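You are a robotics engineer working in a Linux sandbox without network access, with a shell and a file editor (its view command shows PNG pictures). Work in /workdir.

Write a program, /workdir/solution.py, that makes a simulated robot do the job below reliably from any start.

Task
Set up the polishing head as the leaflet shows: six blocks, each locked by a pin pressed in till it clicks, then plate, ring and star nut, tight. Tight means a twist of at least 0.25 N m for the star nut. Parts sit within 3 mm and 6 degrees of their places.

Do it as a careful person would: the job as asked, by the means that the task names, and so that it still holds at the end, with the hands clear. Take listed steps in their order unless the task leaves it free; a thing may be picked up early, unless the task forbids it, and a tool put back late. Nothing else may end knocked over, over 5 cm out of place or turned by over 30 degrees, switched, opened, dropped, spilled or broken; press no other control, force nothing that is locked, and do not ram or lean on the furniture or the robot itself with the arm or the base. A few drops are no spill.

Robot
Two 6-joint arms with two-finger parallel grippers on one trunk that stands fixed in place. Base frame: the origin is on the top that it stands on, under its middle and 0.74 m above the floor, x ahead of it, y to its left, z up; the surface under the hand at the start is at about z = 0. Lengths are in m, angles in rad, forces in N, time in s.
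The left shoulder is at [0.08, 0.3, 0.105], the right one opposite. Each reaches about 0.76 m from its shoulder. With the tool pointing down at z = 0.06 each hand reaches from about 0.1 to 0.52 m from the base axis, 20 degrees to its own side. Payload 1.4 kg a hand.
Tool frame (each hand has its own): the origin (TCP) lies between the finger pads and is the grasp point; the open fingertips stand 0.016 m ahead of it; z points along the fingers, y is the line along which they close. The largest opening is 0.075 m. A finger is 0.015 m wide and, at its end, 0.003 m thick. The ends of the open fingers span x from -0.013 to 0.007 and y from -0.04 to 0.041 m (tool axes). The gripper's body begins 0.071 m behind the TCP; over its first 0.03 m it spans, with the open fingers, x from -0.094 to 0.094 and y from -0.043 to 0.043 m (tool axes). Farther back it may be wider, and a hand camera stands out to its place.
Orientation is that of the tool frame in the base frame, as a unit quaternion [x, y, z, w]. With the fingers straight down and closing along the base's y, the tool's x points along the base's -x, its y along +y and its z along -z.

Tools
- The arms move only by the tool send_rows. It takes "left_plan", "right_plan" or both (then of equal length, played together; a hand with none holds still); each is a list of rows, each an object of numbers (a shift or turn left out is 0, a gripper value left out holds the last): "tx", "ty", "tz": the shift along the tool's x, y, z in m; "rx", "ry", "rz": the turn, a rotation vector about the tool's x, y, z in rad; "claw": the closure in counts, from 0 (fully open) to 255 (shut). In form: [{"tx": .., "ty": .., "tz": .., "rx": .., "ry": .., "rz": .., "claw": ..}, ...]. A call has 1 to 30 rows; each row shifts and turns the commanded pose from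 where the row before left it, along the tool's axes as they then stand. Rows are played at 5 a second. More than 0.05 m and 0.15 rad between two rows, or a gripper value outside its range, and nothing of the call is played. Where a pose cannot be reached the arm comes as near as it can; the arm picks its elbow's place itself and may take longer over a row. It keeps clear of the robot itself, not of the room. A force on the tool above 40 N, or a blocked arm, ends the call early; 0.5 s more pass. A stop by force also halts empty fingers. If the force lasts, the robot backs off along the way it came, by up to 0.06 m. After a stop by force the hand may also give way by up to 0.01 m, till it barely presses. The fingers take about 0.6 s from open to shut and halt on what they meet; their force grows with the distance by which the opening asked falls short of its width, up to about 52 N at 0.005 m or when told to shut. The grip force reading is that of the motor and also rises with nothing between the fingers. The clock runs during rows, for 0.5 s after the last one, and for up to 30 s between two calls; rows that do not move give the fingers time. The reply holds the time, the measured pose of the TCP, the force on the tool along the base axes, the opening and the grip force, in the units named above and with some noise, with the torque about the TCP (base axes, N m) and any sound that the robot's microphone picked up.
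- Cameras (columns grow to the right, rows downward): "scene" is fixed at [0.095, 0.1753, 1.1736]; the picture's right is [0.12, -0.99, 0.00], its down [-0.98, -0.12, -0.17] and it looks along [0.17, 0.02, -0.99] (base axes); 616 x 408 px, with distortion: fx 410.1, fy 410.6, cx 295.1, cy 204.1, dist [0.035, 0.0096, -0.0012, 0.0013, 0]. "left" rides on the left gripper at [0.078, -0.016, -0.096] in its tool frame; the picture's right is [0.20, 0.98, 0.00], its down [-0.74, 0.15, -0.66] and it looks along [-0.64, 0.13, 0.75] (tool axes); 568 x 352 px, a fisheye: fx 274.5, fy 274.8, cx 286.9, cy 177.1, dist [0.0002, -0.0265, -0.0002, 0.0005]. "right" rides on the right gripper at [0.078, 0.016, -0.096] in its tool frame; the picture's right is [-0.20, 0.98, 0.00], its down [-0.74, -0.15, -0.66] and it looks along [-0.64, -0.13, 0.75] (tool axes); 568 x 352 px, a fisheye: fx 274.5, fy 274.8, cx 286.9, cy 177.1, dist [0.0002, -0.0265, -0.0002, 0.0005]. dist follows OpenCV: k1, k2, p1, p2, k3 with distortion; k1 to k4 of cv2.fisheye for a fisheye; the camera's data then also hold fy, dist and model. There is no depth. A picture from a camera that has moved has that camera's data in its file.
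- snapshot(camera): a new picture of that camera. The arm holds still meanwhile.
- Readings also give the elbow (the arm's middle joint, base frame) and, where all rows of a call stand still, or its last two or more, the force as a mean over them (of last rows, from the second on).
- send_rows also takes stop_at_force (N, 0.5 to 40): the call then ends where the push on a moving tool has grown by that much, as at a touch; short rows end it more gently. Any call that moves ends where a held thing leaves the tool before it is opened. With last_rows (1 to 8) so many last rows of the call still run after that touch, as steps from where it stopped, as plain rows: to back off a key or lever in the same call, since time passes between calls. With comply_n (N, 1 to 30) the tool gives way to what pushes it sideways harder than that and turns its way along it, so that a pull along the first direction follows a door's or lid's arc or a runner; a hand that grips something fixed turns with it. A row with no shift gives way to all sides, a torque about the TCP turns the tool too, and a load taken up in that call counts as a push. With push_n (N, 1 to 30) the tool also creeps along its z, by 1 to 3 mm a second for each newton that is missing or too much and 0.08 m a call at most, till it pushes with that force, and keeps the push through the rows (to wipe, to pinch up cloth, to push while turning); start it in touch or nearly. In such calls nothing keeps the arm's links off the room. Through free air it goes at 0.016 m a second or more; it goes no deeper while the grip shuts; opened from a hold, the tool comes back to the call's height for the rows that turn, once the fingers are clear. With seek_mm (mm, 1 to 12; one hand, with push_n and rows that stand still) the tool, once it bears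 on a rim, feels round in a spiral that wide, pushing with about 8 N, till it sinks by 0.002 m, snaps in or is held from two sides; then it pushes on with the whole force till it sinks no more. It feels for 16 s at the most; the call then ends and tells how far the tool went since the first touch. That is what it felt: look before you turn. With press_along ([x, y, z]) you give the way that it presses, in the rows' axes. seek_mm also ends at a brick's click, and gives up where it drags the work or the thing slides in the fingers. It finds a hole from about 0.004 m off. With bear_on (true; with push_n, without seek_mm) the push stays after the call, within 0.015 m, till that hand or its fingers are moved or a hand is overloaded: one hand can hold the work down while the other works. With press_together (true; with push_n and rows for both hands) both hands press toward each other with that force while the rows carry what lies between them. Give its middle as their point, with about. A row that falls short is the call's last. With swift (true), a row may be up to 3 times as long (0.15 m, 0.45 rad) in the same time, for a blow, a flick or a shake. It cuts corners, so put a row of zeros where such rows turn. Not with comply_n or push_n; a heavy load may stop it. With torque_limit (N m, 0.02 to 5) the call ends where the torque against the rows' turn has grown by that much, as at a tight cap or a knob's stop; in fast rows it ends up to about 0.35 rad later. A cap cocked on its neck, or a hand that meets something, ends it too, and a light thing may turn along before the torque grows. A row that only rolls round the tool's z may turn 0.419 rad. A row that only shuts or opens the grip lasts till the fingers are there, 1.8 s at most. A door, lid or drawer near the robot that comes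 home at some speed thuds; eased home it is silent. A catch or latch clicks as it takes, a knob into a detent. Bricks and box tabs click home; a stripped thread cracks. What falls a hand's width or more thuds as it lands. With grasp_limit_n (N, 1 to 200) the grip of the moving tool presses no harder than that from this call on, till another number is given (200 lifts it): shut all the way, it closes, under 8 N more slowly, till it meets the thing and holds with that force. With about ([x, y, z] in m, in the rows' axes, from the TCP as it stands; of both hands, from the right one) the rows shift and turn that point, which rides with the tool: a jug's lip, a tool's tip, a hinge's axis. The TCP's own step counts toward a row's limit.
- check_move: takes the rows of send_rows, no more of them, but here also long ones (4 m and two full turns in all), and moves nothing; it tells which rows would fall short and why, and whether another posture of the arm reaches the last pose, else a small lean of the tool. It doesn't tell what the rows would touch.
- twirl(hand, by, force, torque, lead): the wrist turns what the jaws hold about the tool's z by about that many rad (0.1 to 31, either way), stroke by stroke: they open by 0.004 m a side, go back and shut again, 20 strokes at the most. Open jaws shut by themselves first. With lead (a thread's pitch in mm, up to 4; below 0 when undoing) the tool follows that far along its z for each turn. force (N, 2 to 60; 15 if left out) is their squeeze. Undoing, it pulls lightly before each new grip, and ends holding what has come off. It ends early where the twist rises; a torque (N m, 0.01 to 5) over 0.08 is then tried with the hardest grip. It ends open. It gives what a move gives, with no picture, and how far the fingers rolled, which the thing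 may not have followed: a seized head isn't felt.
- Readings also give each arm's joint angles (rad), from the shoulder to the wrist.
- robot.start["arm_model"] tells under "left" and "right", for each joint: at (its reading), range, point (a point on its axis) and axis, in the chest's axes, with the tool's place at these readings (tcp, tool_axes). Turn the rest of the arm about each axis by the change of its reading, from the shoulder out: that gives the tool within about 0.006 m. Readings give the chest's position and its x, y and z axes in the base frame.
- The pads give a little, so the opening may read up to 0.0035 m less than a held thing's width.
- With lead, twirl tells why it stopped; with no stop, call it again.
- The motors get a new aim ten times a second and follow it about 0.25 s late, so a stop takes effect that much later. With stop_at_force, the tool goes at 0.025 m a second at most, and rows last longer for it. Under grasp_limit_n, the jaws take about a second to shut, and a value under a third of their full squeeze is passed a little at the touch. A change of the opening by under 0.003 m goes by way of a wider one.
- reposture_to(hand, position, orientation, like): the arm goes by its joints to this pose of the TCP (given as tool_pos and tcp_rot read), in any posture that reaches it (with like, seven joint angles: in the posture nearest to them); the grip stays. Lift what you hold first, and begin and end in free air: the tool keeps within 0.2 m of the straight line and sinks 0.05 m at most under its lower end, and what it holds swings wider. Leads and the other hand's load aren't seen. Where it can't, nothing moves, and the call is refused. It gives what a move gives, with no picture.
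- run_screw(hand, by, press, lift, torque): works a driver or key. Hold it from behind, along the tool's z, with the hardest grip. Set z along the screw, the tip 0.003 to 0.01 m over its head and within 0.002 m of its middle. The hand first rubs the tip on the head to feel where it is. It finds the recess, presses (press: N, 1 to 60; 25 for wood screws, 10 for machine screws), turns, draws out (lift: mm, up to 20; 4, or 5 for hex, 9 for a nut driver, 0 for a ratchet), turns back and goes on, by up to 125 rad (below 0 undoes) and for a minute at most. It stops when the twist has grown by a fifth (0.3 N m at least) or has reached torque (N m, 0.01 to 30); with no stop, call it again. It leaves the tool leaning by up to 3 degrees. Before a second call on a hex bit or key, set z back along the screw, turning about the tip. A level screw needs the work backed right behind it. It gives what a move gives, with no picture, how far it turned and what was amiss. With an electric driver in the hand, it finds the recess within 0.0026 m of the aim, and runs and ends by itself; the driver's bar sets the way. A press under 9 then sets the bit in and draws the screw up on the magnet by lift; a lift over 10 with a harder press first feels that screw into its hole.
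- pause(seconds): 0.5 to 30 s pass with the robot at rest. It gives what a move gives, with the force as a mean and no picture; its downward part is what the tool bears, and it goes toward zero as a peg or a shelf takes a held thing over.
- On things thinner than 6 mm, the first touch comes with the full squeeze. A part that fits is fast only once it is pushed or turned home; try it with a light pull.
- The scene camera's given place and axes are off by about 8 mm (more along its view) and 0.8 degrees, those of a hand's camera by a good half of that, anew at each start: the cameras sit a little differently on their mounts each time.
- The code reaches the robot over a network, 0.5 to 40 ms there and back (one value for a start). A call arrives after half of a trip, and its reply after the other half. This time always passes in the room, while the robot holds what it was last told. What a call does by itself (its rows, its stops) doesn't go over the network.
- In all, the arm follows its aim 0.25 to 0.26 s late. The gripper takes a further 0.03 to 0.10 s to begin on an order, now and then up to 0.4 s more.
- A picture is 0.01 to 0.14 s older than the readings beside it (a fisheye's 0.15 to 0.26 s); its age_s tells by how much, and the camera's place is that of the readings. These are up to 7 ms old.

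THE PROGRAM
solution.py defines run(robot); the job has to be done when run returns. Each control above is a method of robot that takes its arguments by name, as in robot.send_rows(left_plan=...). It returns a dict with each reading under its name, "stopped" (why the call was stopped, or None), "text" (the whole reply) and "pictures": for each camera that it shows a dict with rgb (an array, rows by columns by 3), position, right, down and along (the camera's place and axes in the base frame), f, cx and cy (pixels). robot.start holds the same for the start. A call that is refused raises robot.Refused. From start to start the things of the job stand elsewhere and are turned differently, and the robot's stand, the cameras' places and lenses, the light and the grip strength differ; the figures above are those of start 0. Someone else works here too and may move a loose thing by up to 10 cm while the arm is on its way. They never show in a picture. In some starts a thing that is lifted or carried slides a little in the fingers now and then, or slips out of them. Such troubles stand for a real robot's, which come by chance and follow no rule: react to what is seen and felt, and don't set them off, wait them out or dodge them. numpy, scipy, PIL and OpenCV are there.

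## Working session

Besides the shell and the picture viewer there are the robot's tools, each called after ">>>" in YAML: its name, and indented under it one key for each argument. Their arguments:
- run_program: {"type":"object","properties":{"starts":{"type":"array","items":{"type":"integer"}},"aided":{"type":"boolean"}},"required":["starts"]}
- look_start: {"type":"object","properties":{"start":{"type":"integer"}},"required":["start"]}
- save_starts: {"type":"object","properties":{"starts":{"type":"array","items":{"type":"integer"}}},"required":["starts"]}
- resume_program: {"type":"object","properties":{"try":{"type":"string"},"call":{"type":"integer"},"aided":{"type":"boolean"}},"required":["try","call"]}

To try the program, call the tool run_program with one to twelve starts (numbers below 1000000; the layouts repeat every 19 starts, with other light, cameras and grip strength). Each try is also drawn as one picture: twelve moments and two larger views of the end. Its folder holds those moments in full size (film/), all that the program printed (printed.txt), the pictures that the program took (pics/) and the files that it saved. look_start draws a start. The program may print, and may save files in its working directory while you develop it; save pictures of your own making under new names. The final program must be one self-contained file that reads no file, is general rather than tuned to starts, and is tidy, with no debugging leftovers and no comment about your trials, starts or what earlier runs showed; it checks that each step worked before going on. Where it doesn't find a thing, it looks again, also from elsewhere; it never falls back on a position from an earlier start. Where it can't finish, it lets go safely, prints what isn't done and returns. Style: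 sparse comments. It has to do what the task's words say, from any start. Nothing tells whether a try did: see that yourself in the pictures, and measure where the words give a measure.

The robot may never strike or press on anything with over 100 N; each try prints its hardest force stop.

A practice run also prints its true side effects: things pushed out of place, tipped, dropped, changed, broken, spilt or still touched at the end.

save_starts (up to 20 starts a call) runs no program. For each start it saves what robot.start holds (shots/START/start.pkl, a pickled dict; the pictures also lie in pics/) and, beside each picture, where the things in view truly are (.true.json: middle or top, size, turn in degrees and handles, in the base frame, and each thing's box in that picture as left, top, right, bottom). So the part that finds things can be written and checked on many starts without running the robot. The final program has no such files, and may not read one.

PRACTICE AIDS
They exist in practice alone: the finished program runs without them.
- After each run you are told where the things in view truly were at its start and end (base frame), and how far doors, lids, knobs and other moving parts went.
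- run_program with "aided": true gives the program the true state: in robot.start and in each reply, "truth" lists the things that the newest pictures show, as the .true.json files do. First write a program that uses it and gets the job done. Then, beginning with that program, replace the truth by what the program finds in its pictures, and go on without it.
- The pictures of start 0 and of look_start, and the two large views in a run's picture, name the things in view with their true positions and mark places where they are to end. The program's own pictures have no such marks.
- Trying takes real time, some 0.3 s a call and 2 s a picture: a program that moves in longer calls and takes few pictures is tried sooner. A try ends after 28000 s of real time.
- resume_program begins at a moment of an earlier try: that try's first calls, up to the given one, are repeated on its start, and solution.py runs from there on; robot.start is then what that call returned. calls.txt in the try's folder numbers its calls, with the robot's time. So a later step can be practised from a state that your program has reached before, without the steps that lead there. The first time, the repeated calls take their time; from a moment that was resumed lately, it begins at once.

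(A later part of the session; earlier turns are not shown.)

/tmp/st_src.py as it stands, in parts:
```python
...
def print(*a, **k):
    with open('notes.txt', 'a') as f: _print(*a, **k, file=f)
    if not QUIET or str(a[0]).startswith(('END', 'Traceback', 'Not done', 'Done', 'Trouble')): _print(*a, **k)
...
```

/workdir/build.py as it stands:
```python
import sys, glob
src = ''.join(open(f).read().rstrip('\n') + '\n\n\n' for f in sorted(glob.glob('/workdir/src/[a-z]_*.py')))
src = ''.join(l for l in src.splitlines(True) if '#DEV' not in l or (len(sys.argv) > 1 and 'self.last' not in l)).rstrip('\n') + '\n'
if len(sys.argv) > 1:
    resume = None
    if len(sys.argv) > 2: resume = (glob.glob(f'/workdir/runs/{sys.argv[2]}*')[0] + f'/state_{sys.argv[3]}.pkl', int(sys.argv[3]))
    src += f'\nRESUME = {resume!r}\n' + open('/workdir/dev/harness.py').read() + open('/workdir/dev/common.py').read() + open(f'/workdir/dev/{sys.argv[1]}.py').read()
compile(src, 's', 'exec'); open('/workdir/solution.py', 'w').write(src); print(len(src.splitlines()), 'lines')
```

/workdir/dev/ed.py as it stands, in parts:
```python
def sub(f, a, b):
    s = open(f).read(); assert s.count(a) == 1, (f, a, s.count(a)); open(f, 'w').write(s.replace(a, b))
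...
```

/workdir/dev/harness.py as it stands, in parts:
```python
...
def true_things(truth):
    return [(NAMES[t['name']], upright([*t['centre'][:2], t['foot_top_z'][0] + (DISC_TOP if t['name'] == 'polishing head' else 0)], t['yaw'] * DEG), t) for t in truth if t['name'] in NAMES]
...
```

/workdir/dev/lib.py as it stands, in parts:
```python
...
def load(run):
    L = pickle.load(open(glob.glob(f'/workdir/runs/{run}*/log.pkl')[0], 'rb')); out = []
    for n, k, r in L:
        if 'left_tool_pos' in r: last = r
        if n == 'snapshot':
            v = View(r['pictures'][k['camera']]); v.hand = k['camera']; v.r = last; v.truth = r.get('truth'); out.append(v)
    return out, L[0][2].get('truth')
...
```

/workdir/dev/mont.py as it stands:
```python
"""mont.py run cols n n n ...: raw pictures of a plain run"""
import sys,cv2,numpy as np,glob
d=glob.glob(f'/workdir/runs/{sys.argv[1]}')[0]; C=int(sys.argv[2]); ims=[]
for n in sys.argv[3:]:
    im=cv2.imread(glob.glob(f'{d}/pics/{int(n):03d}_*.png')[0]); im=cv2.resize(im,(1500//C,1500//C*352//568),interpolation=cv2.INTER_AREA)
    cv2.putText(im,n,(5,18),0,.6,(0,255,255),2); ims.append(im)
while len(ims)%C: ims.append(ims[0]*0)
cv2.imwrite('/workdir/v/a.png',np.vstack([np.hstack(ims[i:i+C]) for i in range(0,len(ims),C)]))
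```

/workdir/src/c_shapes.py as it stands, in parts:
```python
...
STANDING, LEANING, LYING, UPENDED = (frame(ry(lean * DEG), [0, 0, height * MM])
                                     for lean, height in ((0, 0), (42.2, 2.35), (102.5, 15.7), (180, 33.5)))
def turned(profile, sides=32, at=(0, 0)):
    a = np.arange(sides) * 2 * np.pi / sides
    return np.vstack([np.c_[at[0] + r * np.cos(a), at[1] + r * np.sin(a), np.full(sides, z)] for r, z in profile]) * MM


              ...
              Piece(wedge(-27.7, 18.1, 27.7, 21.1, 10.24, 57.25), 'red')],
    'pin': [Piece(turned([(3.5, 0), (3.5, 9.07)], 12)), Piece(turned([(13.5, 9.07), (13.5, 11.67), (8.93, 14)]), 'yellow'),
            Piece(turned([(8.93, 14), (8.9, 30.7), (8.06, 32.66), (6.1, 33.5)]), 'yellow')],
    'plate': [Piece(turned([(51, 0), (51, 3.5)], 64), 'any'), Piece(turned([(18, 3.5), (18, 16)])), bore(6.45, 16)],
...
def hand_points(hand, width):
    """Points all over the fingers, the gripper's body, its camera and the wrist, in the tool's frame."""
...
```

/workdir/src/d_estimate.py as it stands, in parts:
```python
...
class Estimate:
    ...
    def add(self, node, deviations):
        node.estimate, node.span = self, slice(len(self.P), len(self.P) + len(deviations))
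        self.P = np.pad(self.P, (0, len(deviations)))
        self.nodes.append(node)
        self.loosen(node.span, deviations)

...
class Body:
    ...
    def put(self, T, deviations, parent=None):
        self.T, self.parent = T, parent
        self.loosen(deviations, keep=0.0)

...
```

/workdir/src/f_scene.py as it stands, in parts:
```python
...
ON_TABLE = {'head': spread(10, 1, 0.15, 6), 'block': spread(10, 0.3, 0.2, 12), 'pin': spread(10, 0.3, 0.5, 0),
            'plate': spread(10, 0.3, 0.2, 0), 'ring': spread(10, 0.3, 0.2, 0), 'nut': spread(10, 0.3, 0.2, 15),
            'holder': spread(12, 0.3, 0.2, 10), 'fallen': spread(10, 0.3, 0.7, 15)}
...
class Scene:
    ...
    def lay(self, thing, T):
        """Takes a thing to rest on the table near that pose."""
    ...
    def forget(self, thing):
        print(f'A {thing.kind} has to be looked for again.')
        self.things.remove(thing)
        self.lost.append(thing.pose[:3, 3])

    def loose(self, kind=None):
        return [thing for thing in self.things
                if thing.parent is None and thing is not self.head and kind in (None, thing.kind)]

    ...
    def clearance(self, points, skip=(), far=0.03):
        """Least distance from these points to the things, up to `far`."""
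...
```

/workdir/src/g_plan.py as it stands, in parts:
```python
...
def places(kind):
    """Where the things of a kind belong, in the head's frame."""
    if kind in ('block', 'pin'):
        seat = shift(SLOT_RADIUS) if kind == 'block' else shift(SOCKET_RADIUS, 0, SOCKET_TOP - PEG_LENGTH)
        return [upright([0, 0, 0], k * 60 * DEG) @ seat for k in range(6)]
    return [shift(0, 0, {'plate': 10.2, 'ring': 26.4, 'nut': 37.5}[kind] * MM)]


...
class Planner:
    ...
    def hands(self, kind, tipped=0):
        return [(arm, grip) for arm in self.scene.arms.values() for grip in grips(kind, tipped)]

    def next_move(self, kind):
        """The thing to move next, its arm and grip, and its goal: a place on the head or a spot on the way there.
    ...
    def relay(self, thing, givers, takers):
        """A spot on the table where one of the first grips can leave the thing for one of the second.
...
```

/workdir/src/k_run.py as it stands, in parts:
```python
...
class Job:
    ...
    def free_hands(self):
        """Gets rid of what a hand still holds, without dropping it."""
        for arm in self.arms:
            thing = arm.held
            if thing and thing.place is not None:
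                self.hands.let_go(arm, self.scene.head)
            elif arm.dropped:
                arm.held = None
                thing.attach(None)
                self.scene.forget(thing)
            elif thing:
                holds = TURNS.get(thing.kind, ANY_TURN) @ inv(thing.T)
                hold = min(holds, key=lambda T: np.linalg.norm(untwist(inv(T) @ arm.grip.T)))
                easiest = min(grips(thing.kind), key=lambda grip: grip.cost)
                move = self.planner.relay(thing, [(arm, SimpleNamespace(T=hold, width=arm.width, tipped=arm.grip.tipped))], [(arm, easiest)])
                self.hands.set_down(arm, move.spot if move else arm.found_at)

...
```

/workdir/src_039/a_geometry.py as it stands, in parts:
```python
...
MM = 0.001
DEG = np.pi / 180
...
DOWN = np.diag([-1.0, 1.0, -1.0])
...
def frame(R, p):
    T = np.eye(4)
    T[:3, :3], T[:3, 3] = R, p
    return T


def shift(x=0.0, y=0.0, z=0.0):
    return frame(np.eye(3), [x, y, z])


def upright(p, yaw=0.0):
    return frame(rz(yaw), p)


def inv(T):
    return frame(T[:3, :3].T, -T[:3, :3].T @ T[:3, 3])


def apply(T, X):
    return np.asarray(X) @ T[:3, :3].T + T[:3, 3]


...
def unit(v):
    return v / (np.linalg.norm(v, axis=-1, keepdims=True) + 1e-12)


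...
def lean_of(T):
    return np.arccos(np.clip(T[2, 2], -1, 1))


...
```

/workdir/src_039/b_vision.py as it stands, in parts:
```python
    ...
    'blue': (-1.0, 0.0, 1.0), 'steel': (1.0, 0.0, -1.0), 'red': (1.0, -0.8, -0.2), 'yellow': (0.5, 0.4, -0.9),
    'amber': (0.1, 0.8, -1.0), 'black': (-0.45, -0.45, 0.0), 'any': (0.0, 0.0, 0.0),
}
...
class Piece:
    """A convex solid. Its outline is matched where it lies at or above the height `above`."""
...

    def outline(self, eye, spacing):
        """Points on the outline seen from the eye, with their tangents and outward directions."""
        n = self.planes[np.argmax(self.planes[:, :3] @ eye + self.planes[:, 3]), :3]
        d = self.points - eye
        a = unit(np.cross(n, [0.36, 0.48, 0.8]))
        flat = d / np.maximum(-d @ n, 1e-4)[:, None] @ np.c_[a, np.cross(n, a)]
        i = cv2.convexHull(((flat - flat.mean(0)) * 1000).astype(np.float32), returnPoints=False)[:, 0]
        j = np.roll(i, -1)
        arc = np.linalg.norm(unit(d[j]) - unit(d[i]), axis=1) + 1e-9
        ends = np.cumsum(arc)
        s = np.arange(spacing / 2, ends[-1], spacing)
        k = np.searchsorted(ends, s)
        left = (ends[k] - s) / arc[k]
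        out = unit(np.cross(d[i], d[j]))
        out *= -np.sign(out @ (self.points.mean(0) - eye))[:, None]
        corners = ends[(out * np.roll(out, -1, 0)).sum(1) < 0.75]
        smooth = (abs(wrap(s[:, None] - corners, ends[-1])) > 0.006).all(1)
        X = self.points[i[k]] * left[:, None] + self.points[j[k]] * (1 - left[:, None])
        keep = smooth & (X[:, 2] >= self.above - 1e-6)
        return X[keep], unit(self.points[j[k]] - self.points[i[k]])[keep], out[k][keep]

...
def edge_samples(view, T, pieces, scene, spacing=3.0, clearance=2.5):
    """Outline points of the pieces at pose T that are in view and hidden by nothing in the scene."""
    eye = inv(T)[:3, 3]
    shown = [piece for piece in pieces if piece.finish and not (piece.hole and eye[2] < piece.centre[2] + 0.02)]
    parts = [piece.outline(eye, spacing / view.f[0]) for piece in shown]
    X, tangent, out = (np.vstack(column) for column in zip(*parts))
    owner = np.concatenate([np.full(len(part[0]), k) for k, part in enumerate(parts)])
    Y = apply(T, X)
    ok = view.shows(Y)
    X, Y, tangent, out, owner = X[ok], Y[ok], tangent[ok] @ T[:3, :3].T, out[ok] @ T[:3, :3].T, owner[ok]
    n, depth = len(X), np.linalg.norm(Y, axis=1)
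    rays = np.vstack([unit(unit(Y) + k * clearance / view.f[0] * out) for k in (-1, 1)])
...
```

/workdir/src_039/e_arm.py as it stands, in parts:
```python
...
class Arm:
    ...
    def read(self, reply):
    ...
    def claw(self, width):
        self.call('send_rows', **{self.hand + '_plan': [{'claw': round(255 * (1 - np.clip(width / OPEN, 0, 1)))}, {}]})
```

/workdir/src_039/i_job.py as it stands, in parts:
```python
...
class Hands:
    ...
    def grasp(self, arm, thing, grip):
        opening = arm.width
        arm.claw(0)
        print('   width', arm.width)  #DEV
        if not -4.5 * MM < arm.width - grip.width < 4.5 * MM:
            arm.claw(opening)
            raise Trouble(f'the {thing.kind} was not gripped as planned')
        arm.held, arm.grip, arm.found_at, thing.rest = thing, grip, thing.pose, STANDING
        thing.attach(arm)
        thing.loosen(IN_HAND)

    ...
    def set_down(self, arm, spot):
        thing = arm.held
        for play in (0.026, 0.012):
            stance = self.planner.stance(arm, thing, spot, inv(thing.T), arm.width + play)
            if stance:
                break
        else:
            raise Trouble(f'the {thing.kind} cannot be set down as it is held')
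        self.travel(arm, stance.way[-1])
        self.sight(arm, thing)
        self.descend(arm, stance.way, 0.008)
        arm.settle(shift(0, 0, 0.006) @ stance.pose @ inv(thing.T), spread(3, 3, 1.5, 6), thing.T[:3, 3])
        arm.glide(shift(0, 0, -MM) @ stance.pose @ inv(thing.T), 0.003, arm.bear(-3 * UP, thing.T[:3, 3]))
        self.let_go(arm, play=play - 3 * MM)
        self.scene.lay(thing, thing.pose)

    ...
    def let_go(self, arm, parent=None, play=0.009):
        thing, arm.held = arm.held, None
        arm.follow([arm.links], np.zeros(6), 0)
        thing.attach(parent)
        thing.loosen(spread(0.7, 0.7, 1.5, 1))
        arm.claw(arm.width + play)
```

```bash
cd /workdir && cat > /tmp/e.py <<'E'
exec(open('dev/ed.py').read())
sub('src/b_vision.py', "'black': (-0.45, -0.45, 0.0), 'any'", "'black': (-0.45, -0.45, 0.0), 'peg': (-0.5, -0.4, 0.9), 'any'")
sub('src/b_vision.py', """    def outline(self, eye, spacing):""", """    def faces(self, eye):
        \"\"\"A bore shows only from above, and a pin's peg only against its flange.\"\"\"
        return eye[2] > self.centre[2] + 0.02 if self.hole else self.finish != 'peg' or unit(eye)[2] < -0.7

    def outline(self, eye, spacing):""")
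sub('src/b_vision.py', "if piece.finish and not (piece.hole and eye[2] < piece.centre[2] + 0.02)]", "if piece.finish and piece.faces(eye)]")
sub('src/c_shapes.py', """    'pin': [Piece(turned([(3.5, 0), (3.5, 9.07)], 12)), Piece(turned([(13.5, 9.07), (13.5, 11.67), (8.93, 14)]), 'yellow'),
""", """    'pin': [Piece(turned([(3.5, 0), (3.5, 9.07)], 12), 'peg'),
            Piece(turned([(13.5, 9.07), (13.5, 11.67), (8.93, 14)]), 'yellow'),
""")
sub('src/i_job.py', """        for play in (0.026, 0.012):
            stance = self.planner.stance(arm, thing, spot, inv(thing.T), arm.width + play)
            if stance:
                break
        else:
""", """        print('   set down: lowest point of the hand', apply(spot @ inv(thing.T), hand_points(arm.hand, round(arm.width, 3)))[:, 2].min() / MM)  #DEV
        for play, lift in ((0.026, 0.0), (0.012, 0.0), (0.012, 0.003)):
            stance = self.planner.stance(arm, thing, shift(0, 0, lift) @ spot, inv(thing.T), arm.width + play)
            print('   set down', play, lift, bool(stance))  #DEV
            if stance:
                break
        else:
            self.planner.barred.clear()
""")
sub('src/i_job.py', """            arm.claw(opening)
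            raise""", """            arm.claw(opening)
            if thing in self.scene.loose():
                self.scene.forget(thing)
            raise""")
sub('src/k_run.py', """            elif thing:
                holds""", """            elif thing and np.linalg.norm((thing.pose - arm.found_at)[:3, 3]) < 2 * MM:
                self.hands.let_go(arm)
                self.scene.lay(thing, thing.pose)
            elif thing:
                holds""")
E
python3 /tmp/e.py; python3 dev/up1.py 296 303 337 343 352 358 361 364 368 371 377 384 391 394 399 405; cat dev/plansim.py dev/st.py
```

```text
296 left [ 0.116 -0.164] d0.29 stand 30/0.97/0.5 | up 8/0.28/0.5 | lean 10/0.32/0.5 | lie 10/0.38/0.6
296 left [ 0.106 -0.179] d0.30 stand 31/0.97/0.9 | up 7/0.26/0.7 | lean 12/0.41/0.3 | lie 10/0.38/0.8
303 left [ 0.118 -0.166] d0.22 stand 23/0.92/0.7 | up 0/0.00/0.0 | lean 14/0.61/0.9 | lie 9/0.38/1.1
303 left [ 0.111 -0.184] d0.23 stand 21/0.88/1.3 | up 10/0.45/0.6 | lean 7/0.39/0.8 | lie 16/0.64/0.5
337 left [ 0.116 -0.163] d0.27 stand 30/0.97/0.8 | up 30/0.73/0.3 | lean 21/0.62/0.4 | lie 12/0.43/0.3
343 left [ 0.151 -0.243] d0.20 stand 31/0.65/1.9 | up 56/0.92/1.0 | lean 31/0.72/0.8 | lie 11/0.28/0.4
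352 right [ 0.16  -0.259] d0.24 stand 25/0.71/0.5 | up 46/1.00/0.6 | lean 25/0.69/0.7 | lie 6/0.17/0.6
358 right [ 0.127 -0.233] d0.42 stand 13/0.59/0.6 | up 26/0.96/0.2 | lean 16/0.94/0.5 | lie 14/0.61/0.4
361 right [ 0.138 -0.25 ] d0.24 stand 24/0.73/0.3 | up 45/1.00/0.8 | lean 23/0.66/0.6 | lie 7/0.19/0.4
364 right [ 0.126 -0.232] d0.42 stand 14/0.64/0.5 | up 26/0.96/0.2 | lean 16/0.94/0.5 | lie 12/0.52/0.4
368 right [ 0.137 -0.25 ] d0.24 stand 21/0.60/0.3 | up 44/0.94/0.6 | lean 25/0.69/0.6 | lie 11/0.31/0.5
371 right [ 0.137 -0.254] d0.23 stand 14/0.37/0.3 | up 50/0.98/0.9 | lean 31/0.86/0.8 | lie 10/0.29/0.6
377 right [ 0.142 -0.257] d0.17 stand 16/0.30/0.8 | up 60/0.82/1.2 | lean 18/0.33/0.6 | lie 25/0.51/1.0
384 right [ 0.139 -0.243] d0.24 stand 24/0.73/0.5 | up 46/1.00/1.0 | lean 22/0.61/0.5 | lie 8/0.22/0.3
391 right [ 0.136 -0.25 ] d0.23 stand 15/0.42/0.2 | up 43/0.90/0.7 | lean 31/0.84/0.4 | lie 12/0.32/0.2
394 right [ 0.135 -0.251] d0.24 stand 13/0.37/0.2 | up 45/0.94/0.9 | lean 33/0.92/1.2 | lie 13/0.35/0.3
399 right [ 0.141 -0.255] d0.18 stand 17/0.33/0.7 | up 59/0.83/1.1 | lean 32/0.67/2.2 | lie 21/0.42/0.4
405 right [ 0.145 -0.251] d0.39 stand 14/0.64/0.4 | up 28/0.97/0.3 | lean 19/0.90/0.7 | lie 11/0.46/0.3
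from lib import *
class Rb: pass
RESUME=None; exec(open('harness.py').read()); print=_print
LAY=pickle.load(open('lay2.pkl','rb'))
rng=np.random.default_rng(int(os.environ.get('SEED',0)))
for i in map(int,sys.argv[1:]):
    rb=Rb(); rb.start=pickle.load(open(f'../shots/{i}/start.pkl','rb'))
    sc=Scene(rb); pl=Planner(sc)
    for a in sc.arms.values(): a.errors[:6]=rng.normal(size=6)*1.5*DEG
    for kind,T,t in true_things(LAY[i]): sc.add(kind,T if t.get('tilt',0)<45 else upright([.12,-.212,0],12*DEG)@LYING)
    for t in LAY[i]:
        if 'holder' in t['name']: sc.add('holder',upright([*t['centre'][:2],0],t['yaw']*DEG))
    if os.environ.get('TOPPLE'):
        t=[t for t in sc.things if t.kind=='pin' and t.T[2,3]<.002]
        if t: sc.lay(t[0],upright(t[0].T[:3,3],rng.uniform(0,6.3))@(LYING if os.environ["TOPPLE"]=="1" else LEANING))
    t0=time.time(); out=[]
    if 'KINDS' in os.environ:
        for k,b in enumerate([t for t in sc.things if t.kind=='block']): b.put(places('block')[k],ON_TABLE['block'],sc.head); b.place=k
    for kind in os.environ.get('KINDS','block pin plate ring nut').split():
        for step in range(14):
            if not any(t.kind==kind and t.place is None for t in sc.things): break
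            m=pl.next_move(kind)
            if m is None: out.append(f'**{kind} STUCK**'); break
            tilt=round(np.degrees(lean_of(m.grip.T@frame(DOWN,[0,0,0]))))
            if m.spot is not None: sc.lay(m.thing,m.spot); out.append(f'{kind[:2]}{m.arm.hand[0].upper()}{tilt}>relay({m.spot[0,3]:.2f},{m.spot[1,3]:.2f})')
            else:
                f=pl.fitting(m.arm,m.thing,m.place,m.grip.T,m.grip.width)
                m.thing.put(places(kind)[m.place],ON_TABLE[kind],sc.head); m.thing.place=m.place; out.append(f'{kind[:2]}{m.arm.hand[0].upper()}{tilt}:{f.cost:.1f}/{f.gap*1000:.0f}')
    print(i,f'{time.time()-t0:.0f}s',*out,flush=True)
import sys, os, glob, pickle, time
import numpy as np, cv2
src = ''.join(open(f).read() + '\n\n' for f in sorted(glob.glob('/workdir/src/[a-z]_*.py')))
src = ''.join(l for l in src.splitlines(True) if 'self.last' not in l) + 'RESUME=None\n' + open('/workdir/dev/harness.py').read() + open('/workdir/dev/common.py').read()
open('/tmp/st_src.py','w').write(src); exec(compile(src, '/tmp/st_src.py', 'exec')); print = _print
def state(run, n): return restore(SimpleNamespace(n=n, t=0), f'/workdir/runs/{run}/state_{n}.pkl')
```

```bash
cd /workdir/dev && cat lib.py | head -20; cat > up2.py <<'E'
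from lib import *
class Rb: pass
RESUME=None; exec(open('harness.py').read()); print=_print
LAY=pickle.load(open('lay2.pkl','rb'))
rng=np.random.default_rng(int(os.environ.get('SEED',0)))
for i in map(int,sys.argv[1:]):
    rb=Rb(); rb.start=pickle.load(open(f'../shots/{i}/start.pkl','rb'))
    sc=Scene(rb); pl=Planner(sc)
    for a in sc.arms.values(): a.errors[:6]=rng.normal(size=6)*1.5*DEG
    for kind,T,t in true_things(LAY[i]): sc.add(kind,T if t.get('tilt',0)<45 else upright([.12,-.212,0],12*DEG)@LYING)
    for t in LAY[i]:
        if 'holder' in t['name']: sc.add('holder',upright([*t['centre'][:2],0],t['yaw']*DEG))
    for k,b in enumerate([t for t in sc.things if t.kind=='block']): b.put(places('block')[k],ON_TABLE['block'],sc.head); b.place=k
    pins=[t for t in sc.things if t.kind=='pin']; t=min(pins,key=lambda t:t.T[2,3]); p0=t.T[:3,3]*[1,1,0]
    while True:
        a=rng.uniform(0,6.3); p=p0+rng.uniform(.04,.1)*np.array([np.cos(a),np.sin(a),0])
        if i==5 and not os.environ.get('SEED'): p=np.array([.149,-.24,0])
        if sc.clearance(turned([(0,5),(14,5),(14,25)],8)+p,[t])>.008 and np.hypot(p[0]-.06,abs(p[1])-.3)>.095 and np.hypot(*p[:2])>.09 and p[0]>.03: break
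    sc.lay(t,upright(p)@UPENDED); t0=time.time(); out=[]
    for step in range(8):
        if t.place is not None: break
        m=pl.next_move('pin')
        if m is None: out.append(f'**STUCK**'); break
        tilt=round(np.degrees(lean_of(m.grip.T@frame(DOWN,[0,0,0]))))
        if m.spot is not None: sc.lay(m.thing,m.spot); out.append(f'{"*" if m.thing is t else ""}{m.arm.hand[0].upper()}{tilt}>relay({m.spot[0,3]:.2f},{m.spot[1,3]:.2f}) {m.cost:.1f}')
        else:
            m.thing.put(places('pin')[m.place],ON_TABLE['pin'],sc.head); m.thing.place=m.place; out.append(f'{"*" if m.thing is t else ""}{m.arm.hand[0].upper()}{tilt}')
    print(i,p.round(3),f'{time.time()-t0:.0f}s',*out,flush=True)
E
(timeout 550 python3 up2.py 5 0 1 2 3 4 6 7 8 > /tmp/o1 2>&1 &  timeout 550 python3 up2.py 9 10 11 12 13 14 15 16 17 18 > /tmp/o2 2>&1; wait); cat /tmp/o1 /tmp/o2
```

```text
import glob, pickle, os, sys, time
for _f in sorted(glob.glob('/workdir/src/[a-z]_*.py')): exec(compile(open(_f).read(), _f, 'exec'))
from mont import mont
np.set_printoptions(precision=3, suppress=True, linewidth=170)
def reading(r, h): return frame(Rotation.from_quat(r[h + '_tcp_rot']).as_matrix(), r[h + '_tool_pos'])
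def load(run):
    L = pickle.load(open(glob.glob(f'/workdir/runs/{run}*/log.pkl')[0], 'rb')); out = []
    for n, k, r in L:
        if 'left_tool_pos' in r: last = r
        if n == 'snapshot':
            v = View(r['pictures'][k['camera']]); v.hand = k['camera']; v.r = last; v.truth = r.get('truth'); out.append(v)
    return out, L[0][2].get('truth')
def draw(v, fits, s=2.0, crop=None, gamma=1.0):
    im = cv2.resize((255 * (v.rgb[..., ::-1] / 255) ** gamma).astype(np.uint8), None, fx=s, fy=s, interpolation=cv2.INTER_CUBIC)
    U = []
    for f in fits:
        if not hasattr(f, 'samples'): continue
        good = np.zeros(len(f.found), bool); good[np.flatnonzero(f.found)[abs(f.r) < .9]] = True
        uv = v.project(apply(f.T, f.samples.X)); U.append(uv)
        for u, g in zip(uv, good): cv2.circle(im, tuple(((u + .5) * s - .5).round().astype(int).tolist()), 1, (0, 255, 0) if g else (255, 0, 255), -1)
Traceback (most recent call last):
  File "/workdir/dev/up2.py", line 1, in <module>
    from lib import *
  File "/workdir/dev/lib.py", line 3, in <module>
    from mont import mont
  File "/workdir/dev/mont.py", line 3, in <module>
    d=glob.glob(f'/workdir/runs/{sys.argv[1]}')[0]; C=int(sys.argv[2]); ims=[]
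      ~~~~~~~~~~~~~~~~~~~~~~~~~~~~~~~~~~~~~~~~~^^^
IndexError: list index out of range
Traceback (most recent call last):
  File "/workdir/dev/up2.py", line 1, in <module>
    from lib import *
  File "/workdir/dev/lib.py", line 3, in <module>
    from mont import mont
  File "/workdir/dev/mont.py", line 3, in <module>
    d=glob.glob(f'/workdir/runs/{sys.argv[1]}')[0]; C=int(sys.argv[2]); ims=[]
      ~~~~~~~~~~~~~~~~~~~~~~~~~~~~~~~~~~~~~~~~~^^^
IndexError: list index out of range
```

```bash
cd /workdir/dev && mv mont.py raw.py && cat > mont.py <<'E'
import cv2, numpy as np
def mont(ims, name, cols=3):
    h, w = ims[0].shape[:2]; ims = [cv2.resize(i, (w, h)) for i in ims]
    while len(ims) % cols: ims.append(ims[0] * 0)
    cv2.imwrite(name, np.vstack([np.hstack(ims[i:i + cols]) for i in range(0, len(ims), cols)]))
E
(timeout 560 python3 up2.py 5 0 1 2 3 4 6 7 8 > /tmp/o1 2>&1 &  timeout 560 python3 up2.py 9 10 11 12 13 14 15 16 17 18 > /tmp/o2 2>&1; wait); cat /tmp/o1 /tmp/o2
```

```text
5 [ 0.15 -0.24  0.  ] 33s *R134>relay(0.16,0.02) 0.4 *R88>relay(0.16,0.04) 0.6 *L12
0 [ 0.26 -0.4   0.  ] 42s *R130>relay(0.32,-0.12) 0.7 *R88>relay(0.32,-0.08) 1.4 *L25
1 [ 0.1  -0.15  0.  ] 41s *R134>relay(0.16,0.02) 0.4 *R88>relay(0.18,0.04) 0.6 *L12
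2 [ 0.2  -0.17  0.  ] 62s R88>relay(0.26,0.20) 0.8 L15 *L130>relay(0.34,0.20) 0.8 *L72>relay(0.34,0.20) 1.1 *L12
3 [ 0.09 -0.08  0.  ] 32s *R134>relay(0.36,-0.36) 0.9 *R88>relay(0.14,0.06) 0.5 *L12
4 [ 0.17 -0.08  0.  ] 36s *R142>relay(0.20,0.04) 0.5 *L72>relay(0.20,0.06) 1.0 *L12
6 [0.58 0.01 0.  ] 44s *L130>relay(0.38,0.34) 1.0 *L72>relay(0.34,0.44) 1.2 *L8
7 [ 0.18 -0.07  0.  ] 38s *L130>relay(0.38,0.30) 2.0 *L88>relay(0.34,0.46) 1.5 *L0
8 [ 0.08 -0.11  0.  ] 36s *R134>relay(0.16,-0.02) 0.6 *L60>relay(0.36,0.34) 0.9 *L12
9 [ 0.36 -0.16  0.  ] 46s *R138>relay(0.36,-0.30) 1.1 *R72>relay(0.34,-0.10) 1.3 *L12
10 [ 0.11 -0.21  0.  ] 43s *L130>relay(0.36,0.26) 0.9 *L72>relay(0.36,0.28) 1.0 *L25
11 [ 0.2  -0.36  0.  ] 33s *R134>relay(0.16,0.02) 0.4 *R88>relay(0.18,0.02) 0.9 *L12
12 [ 0.24 -0.1   0.  ] 31s *R142>relay(0.18,0.02) 0.6 *L60>relay(0.36,0.38) 0.7 *L12
13 [ 0.1  -0.04  0.  ] 33s *R142>relay(0.18,0.04) 0.5 *L88>relay(0.32,0.48) 1.5 *L12
14 [0.17 0.02 0.  ] 47s *R130>relay(0.36,-0.44) 1.0 *R64>relay(0.16,-0.02) 0.5 *L12
15 [0.16 0.02 0.  ] 39s *R130>relay(0.30,-0.14) 0.7 *L60>relay(0.16,0.04) 0.5 *L12
16 [ 0.08 -0.18  0.  ] 39s *L130>relay(0.34,0.20) 1.0 *L88>relay(0.38,0.30) 1.5 *L0
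17 [ 0.12 -0.05  0.  ] 42s *L130>relay(0.38,0.36) 0.9 *L72>relay(0.32,0.48) 1.0 *L12
18 [0.18 0.06 0.  ] 33s *R142>relay(0.16,0.04) 0.6 *L72>relay(0.18,-0.04) 1.1 *L25
```

```bash
cd /workdir && python3 build.py x20 && rm -rf src_040 && cp -r src src_040
```

```text
2034 lines
```

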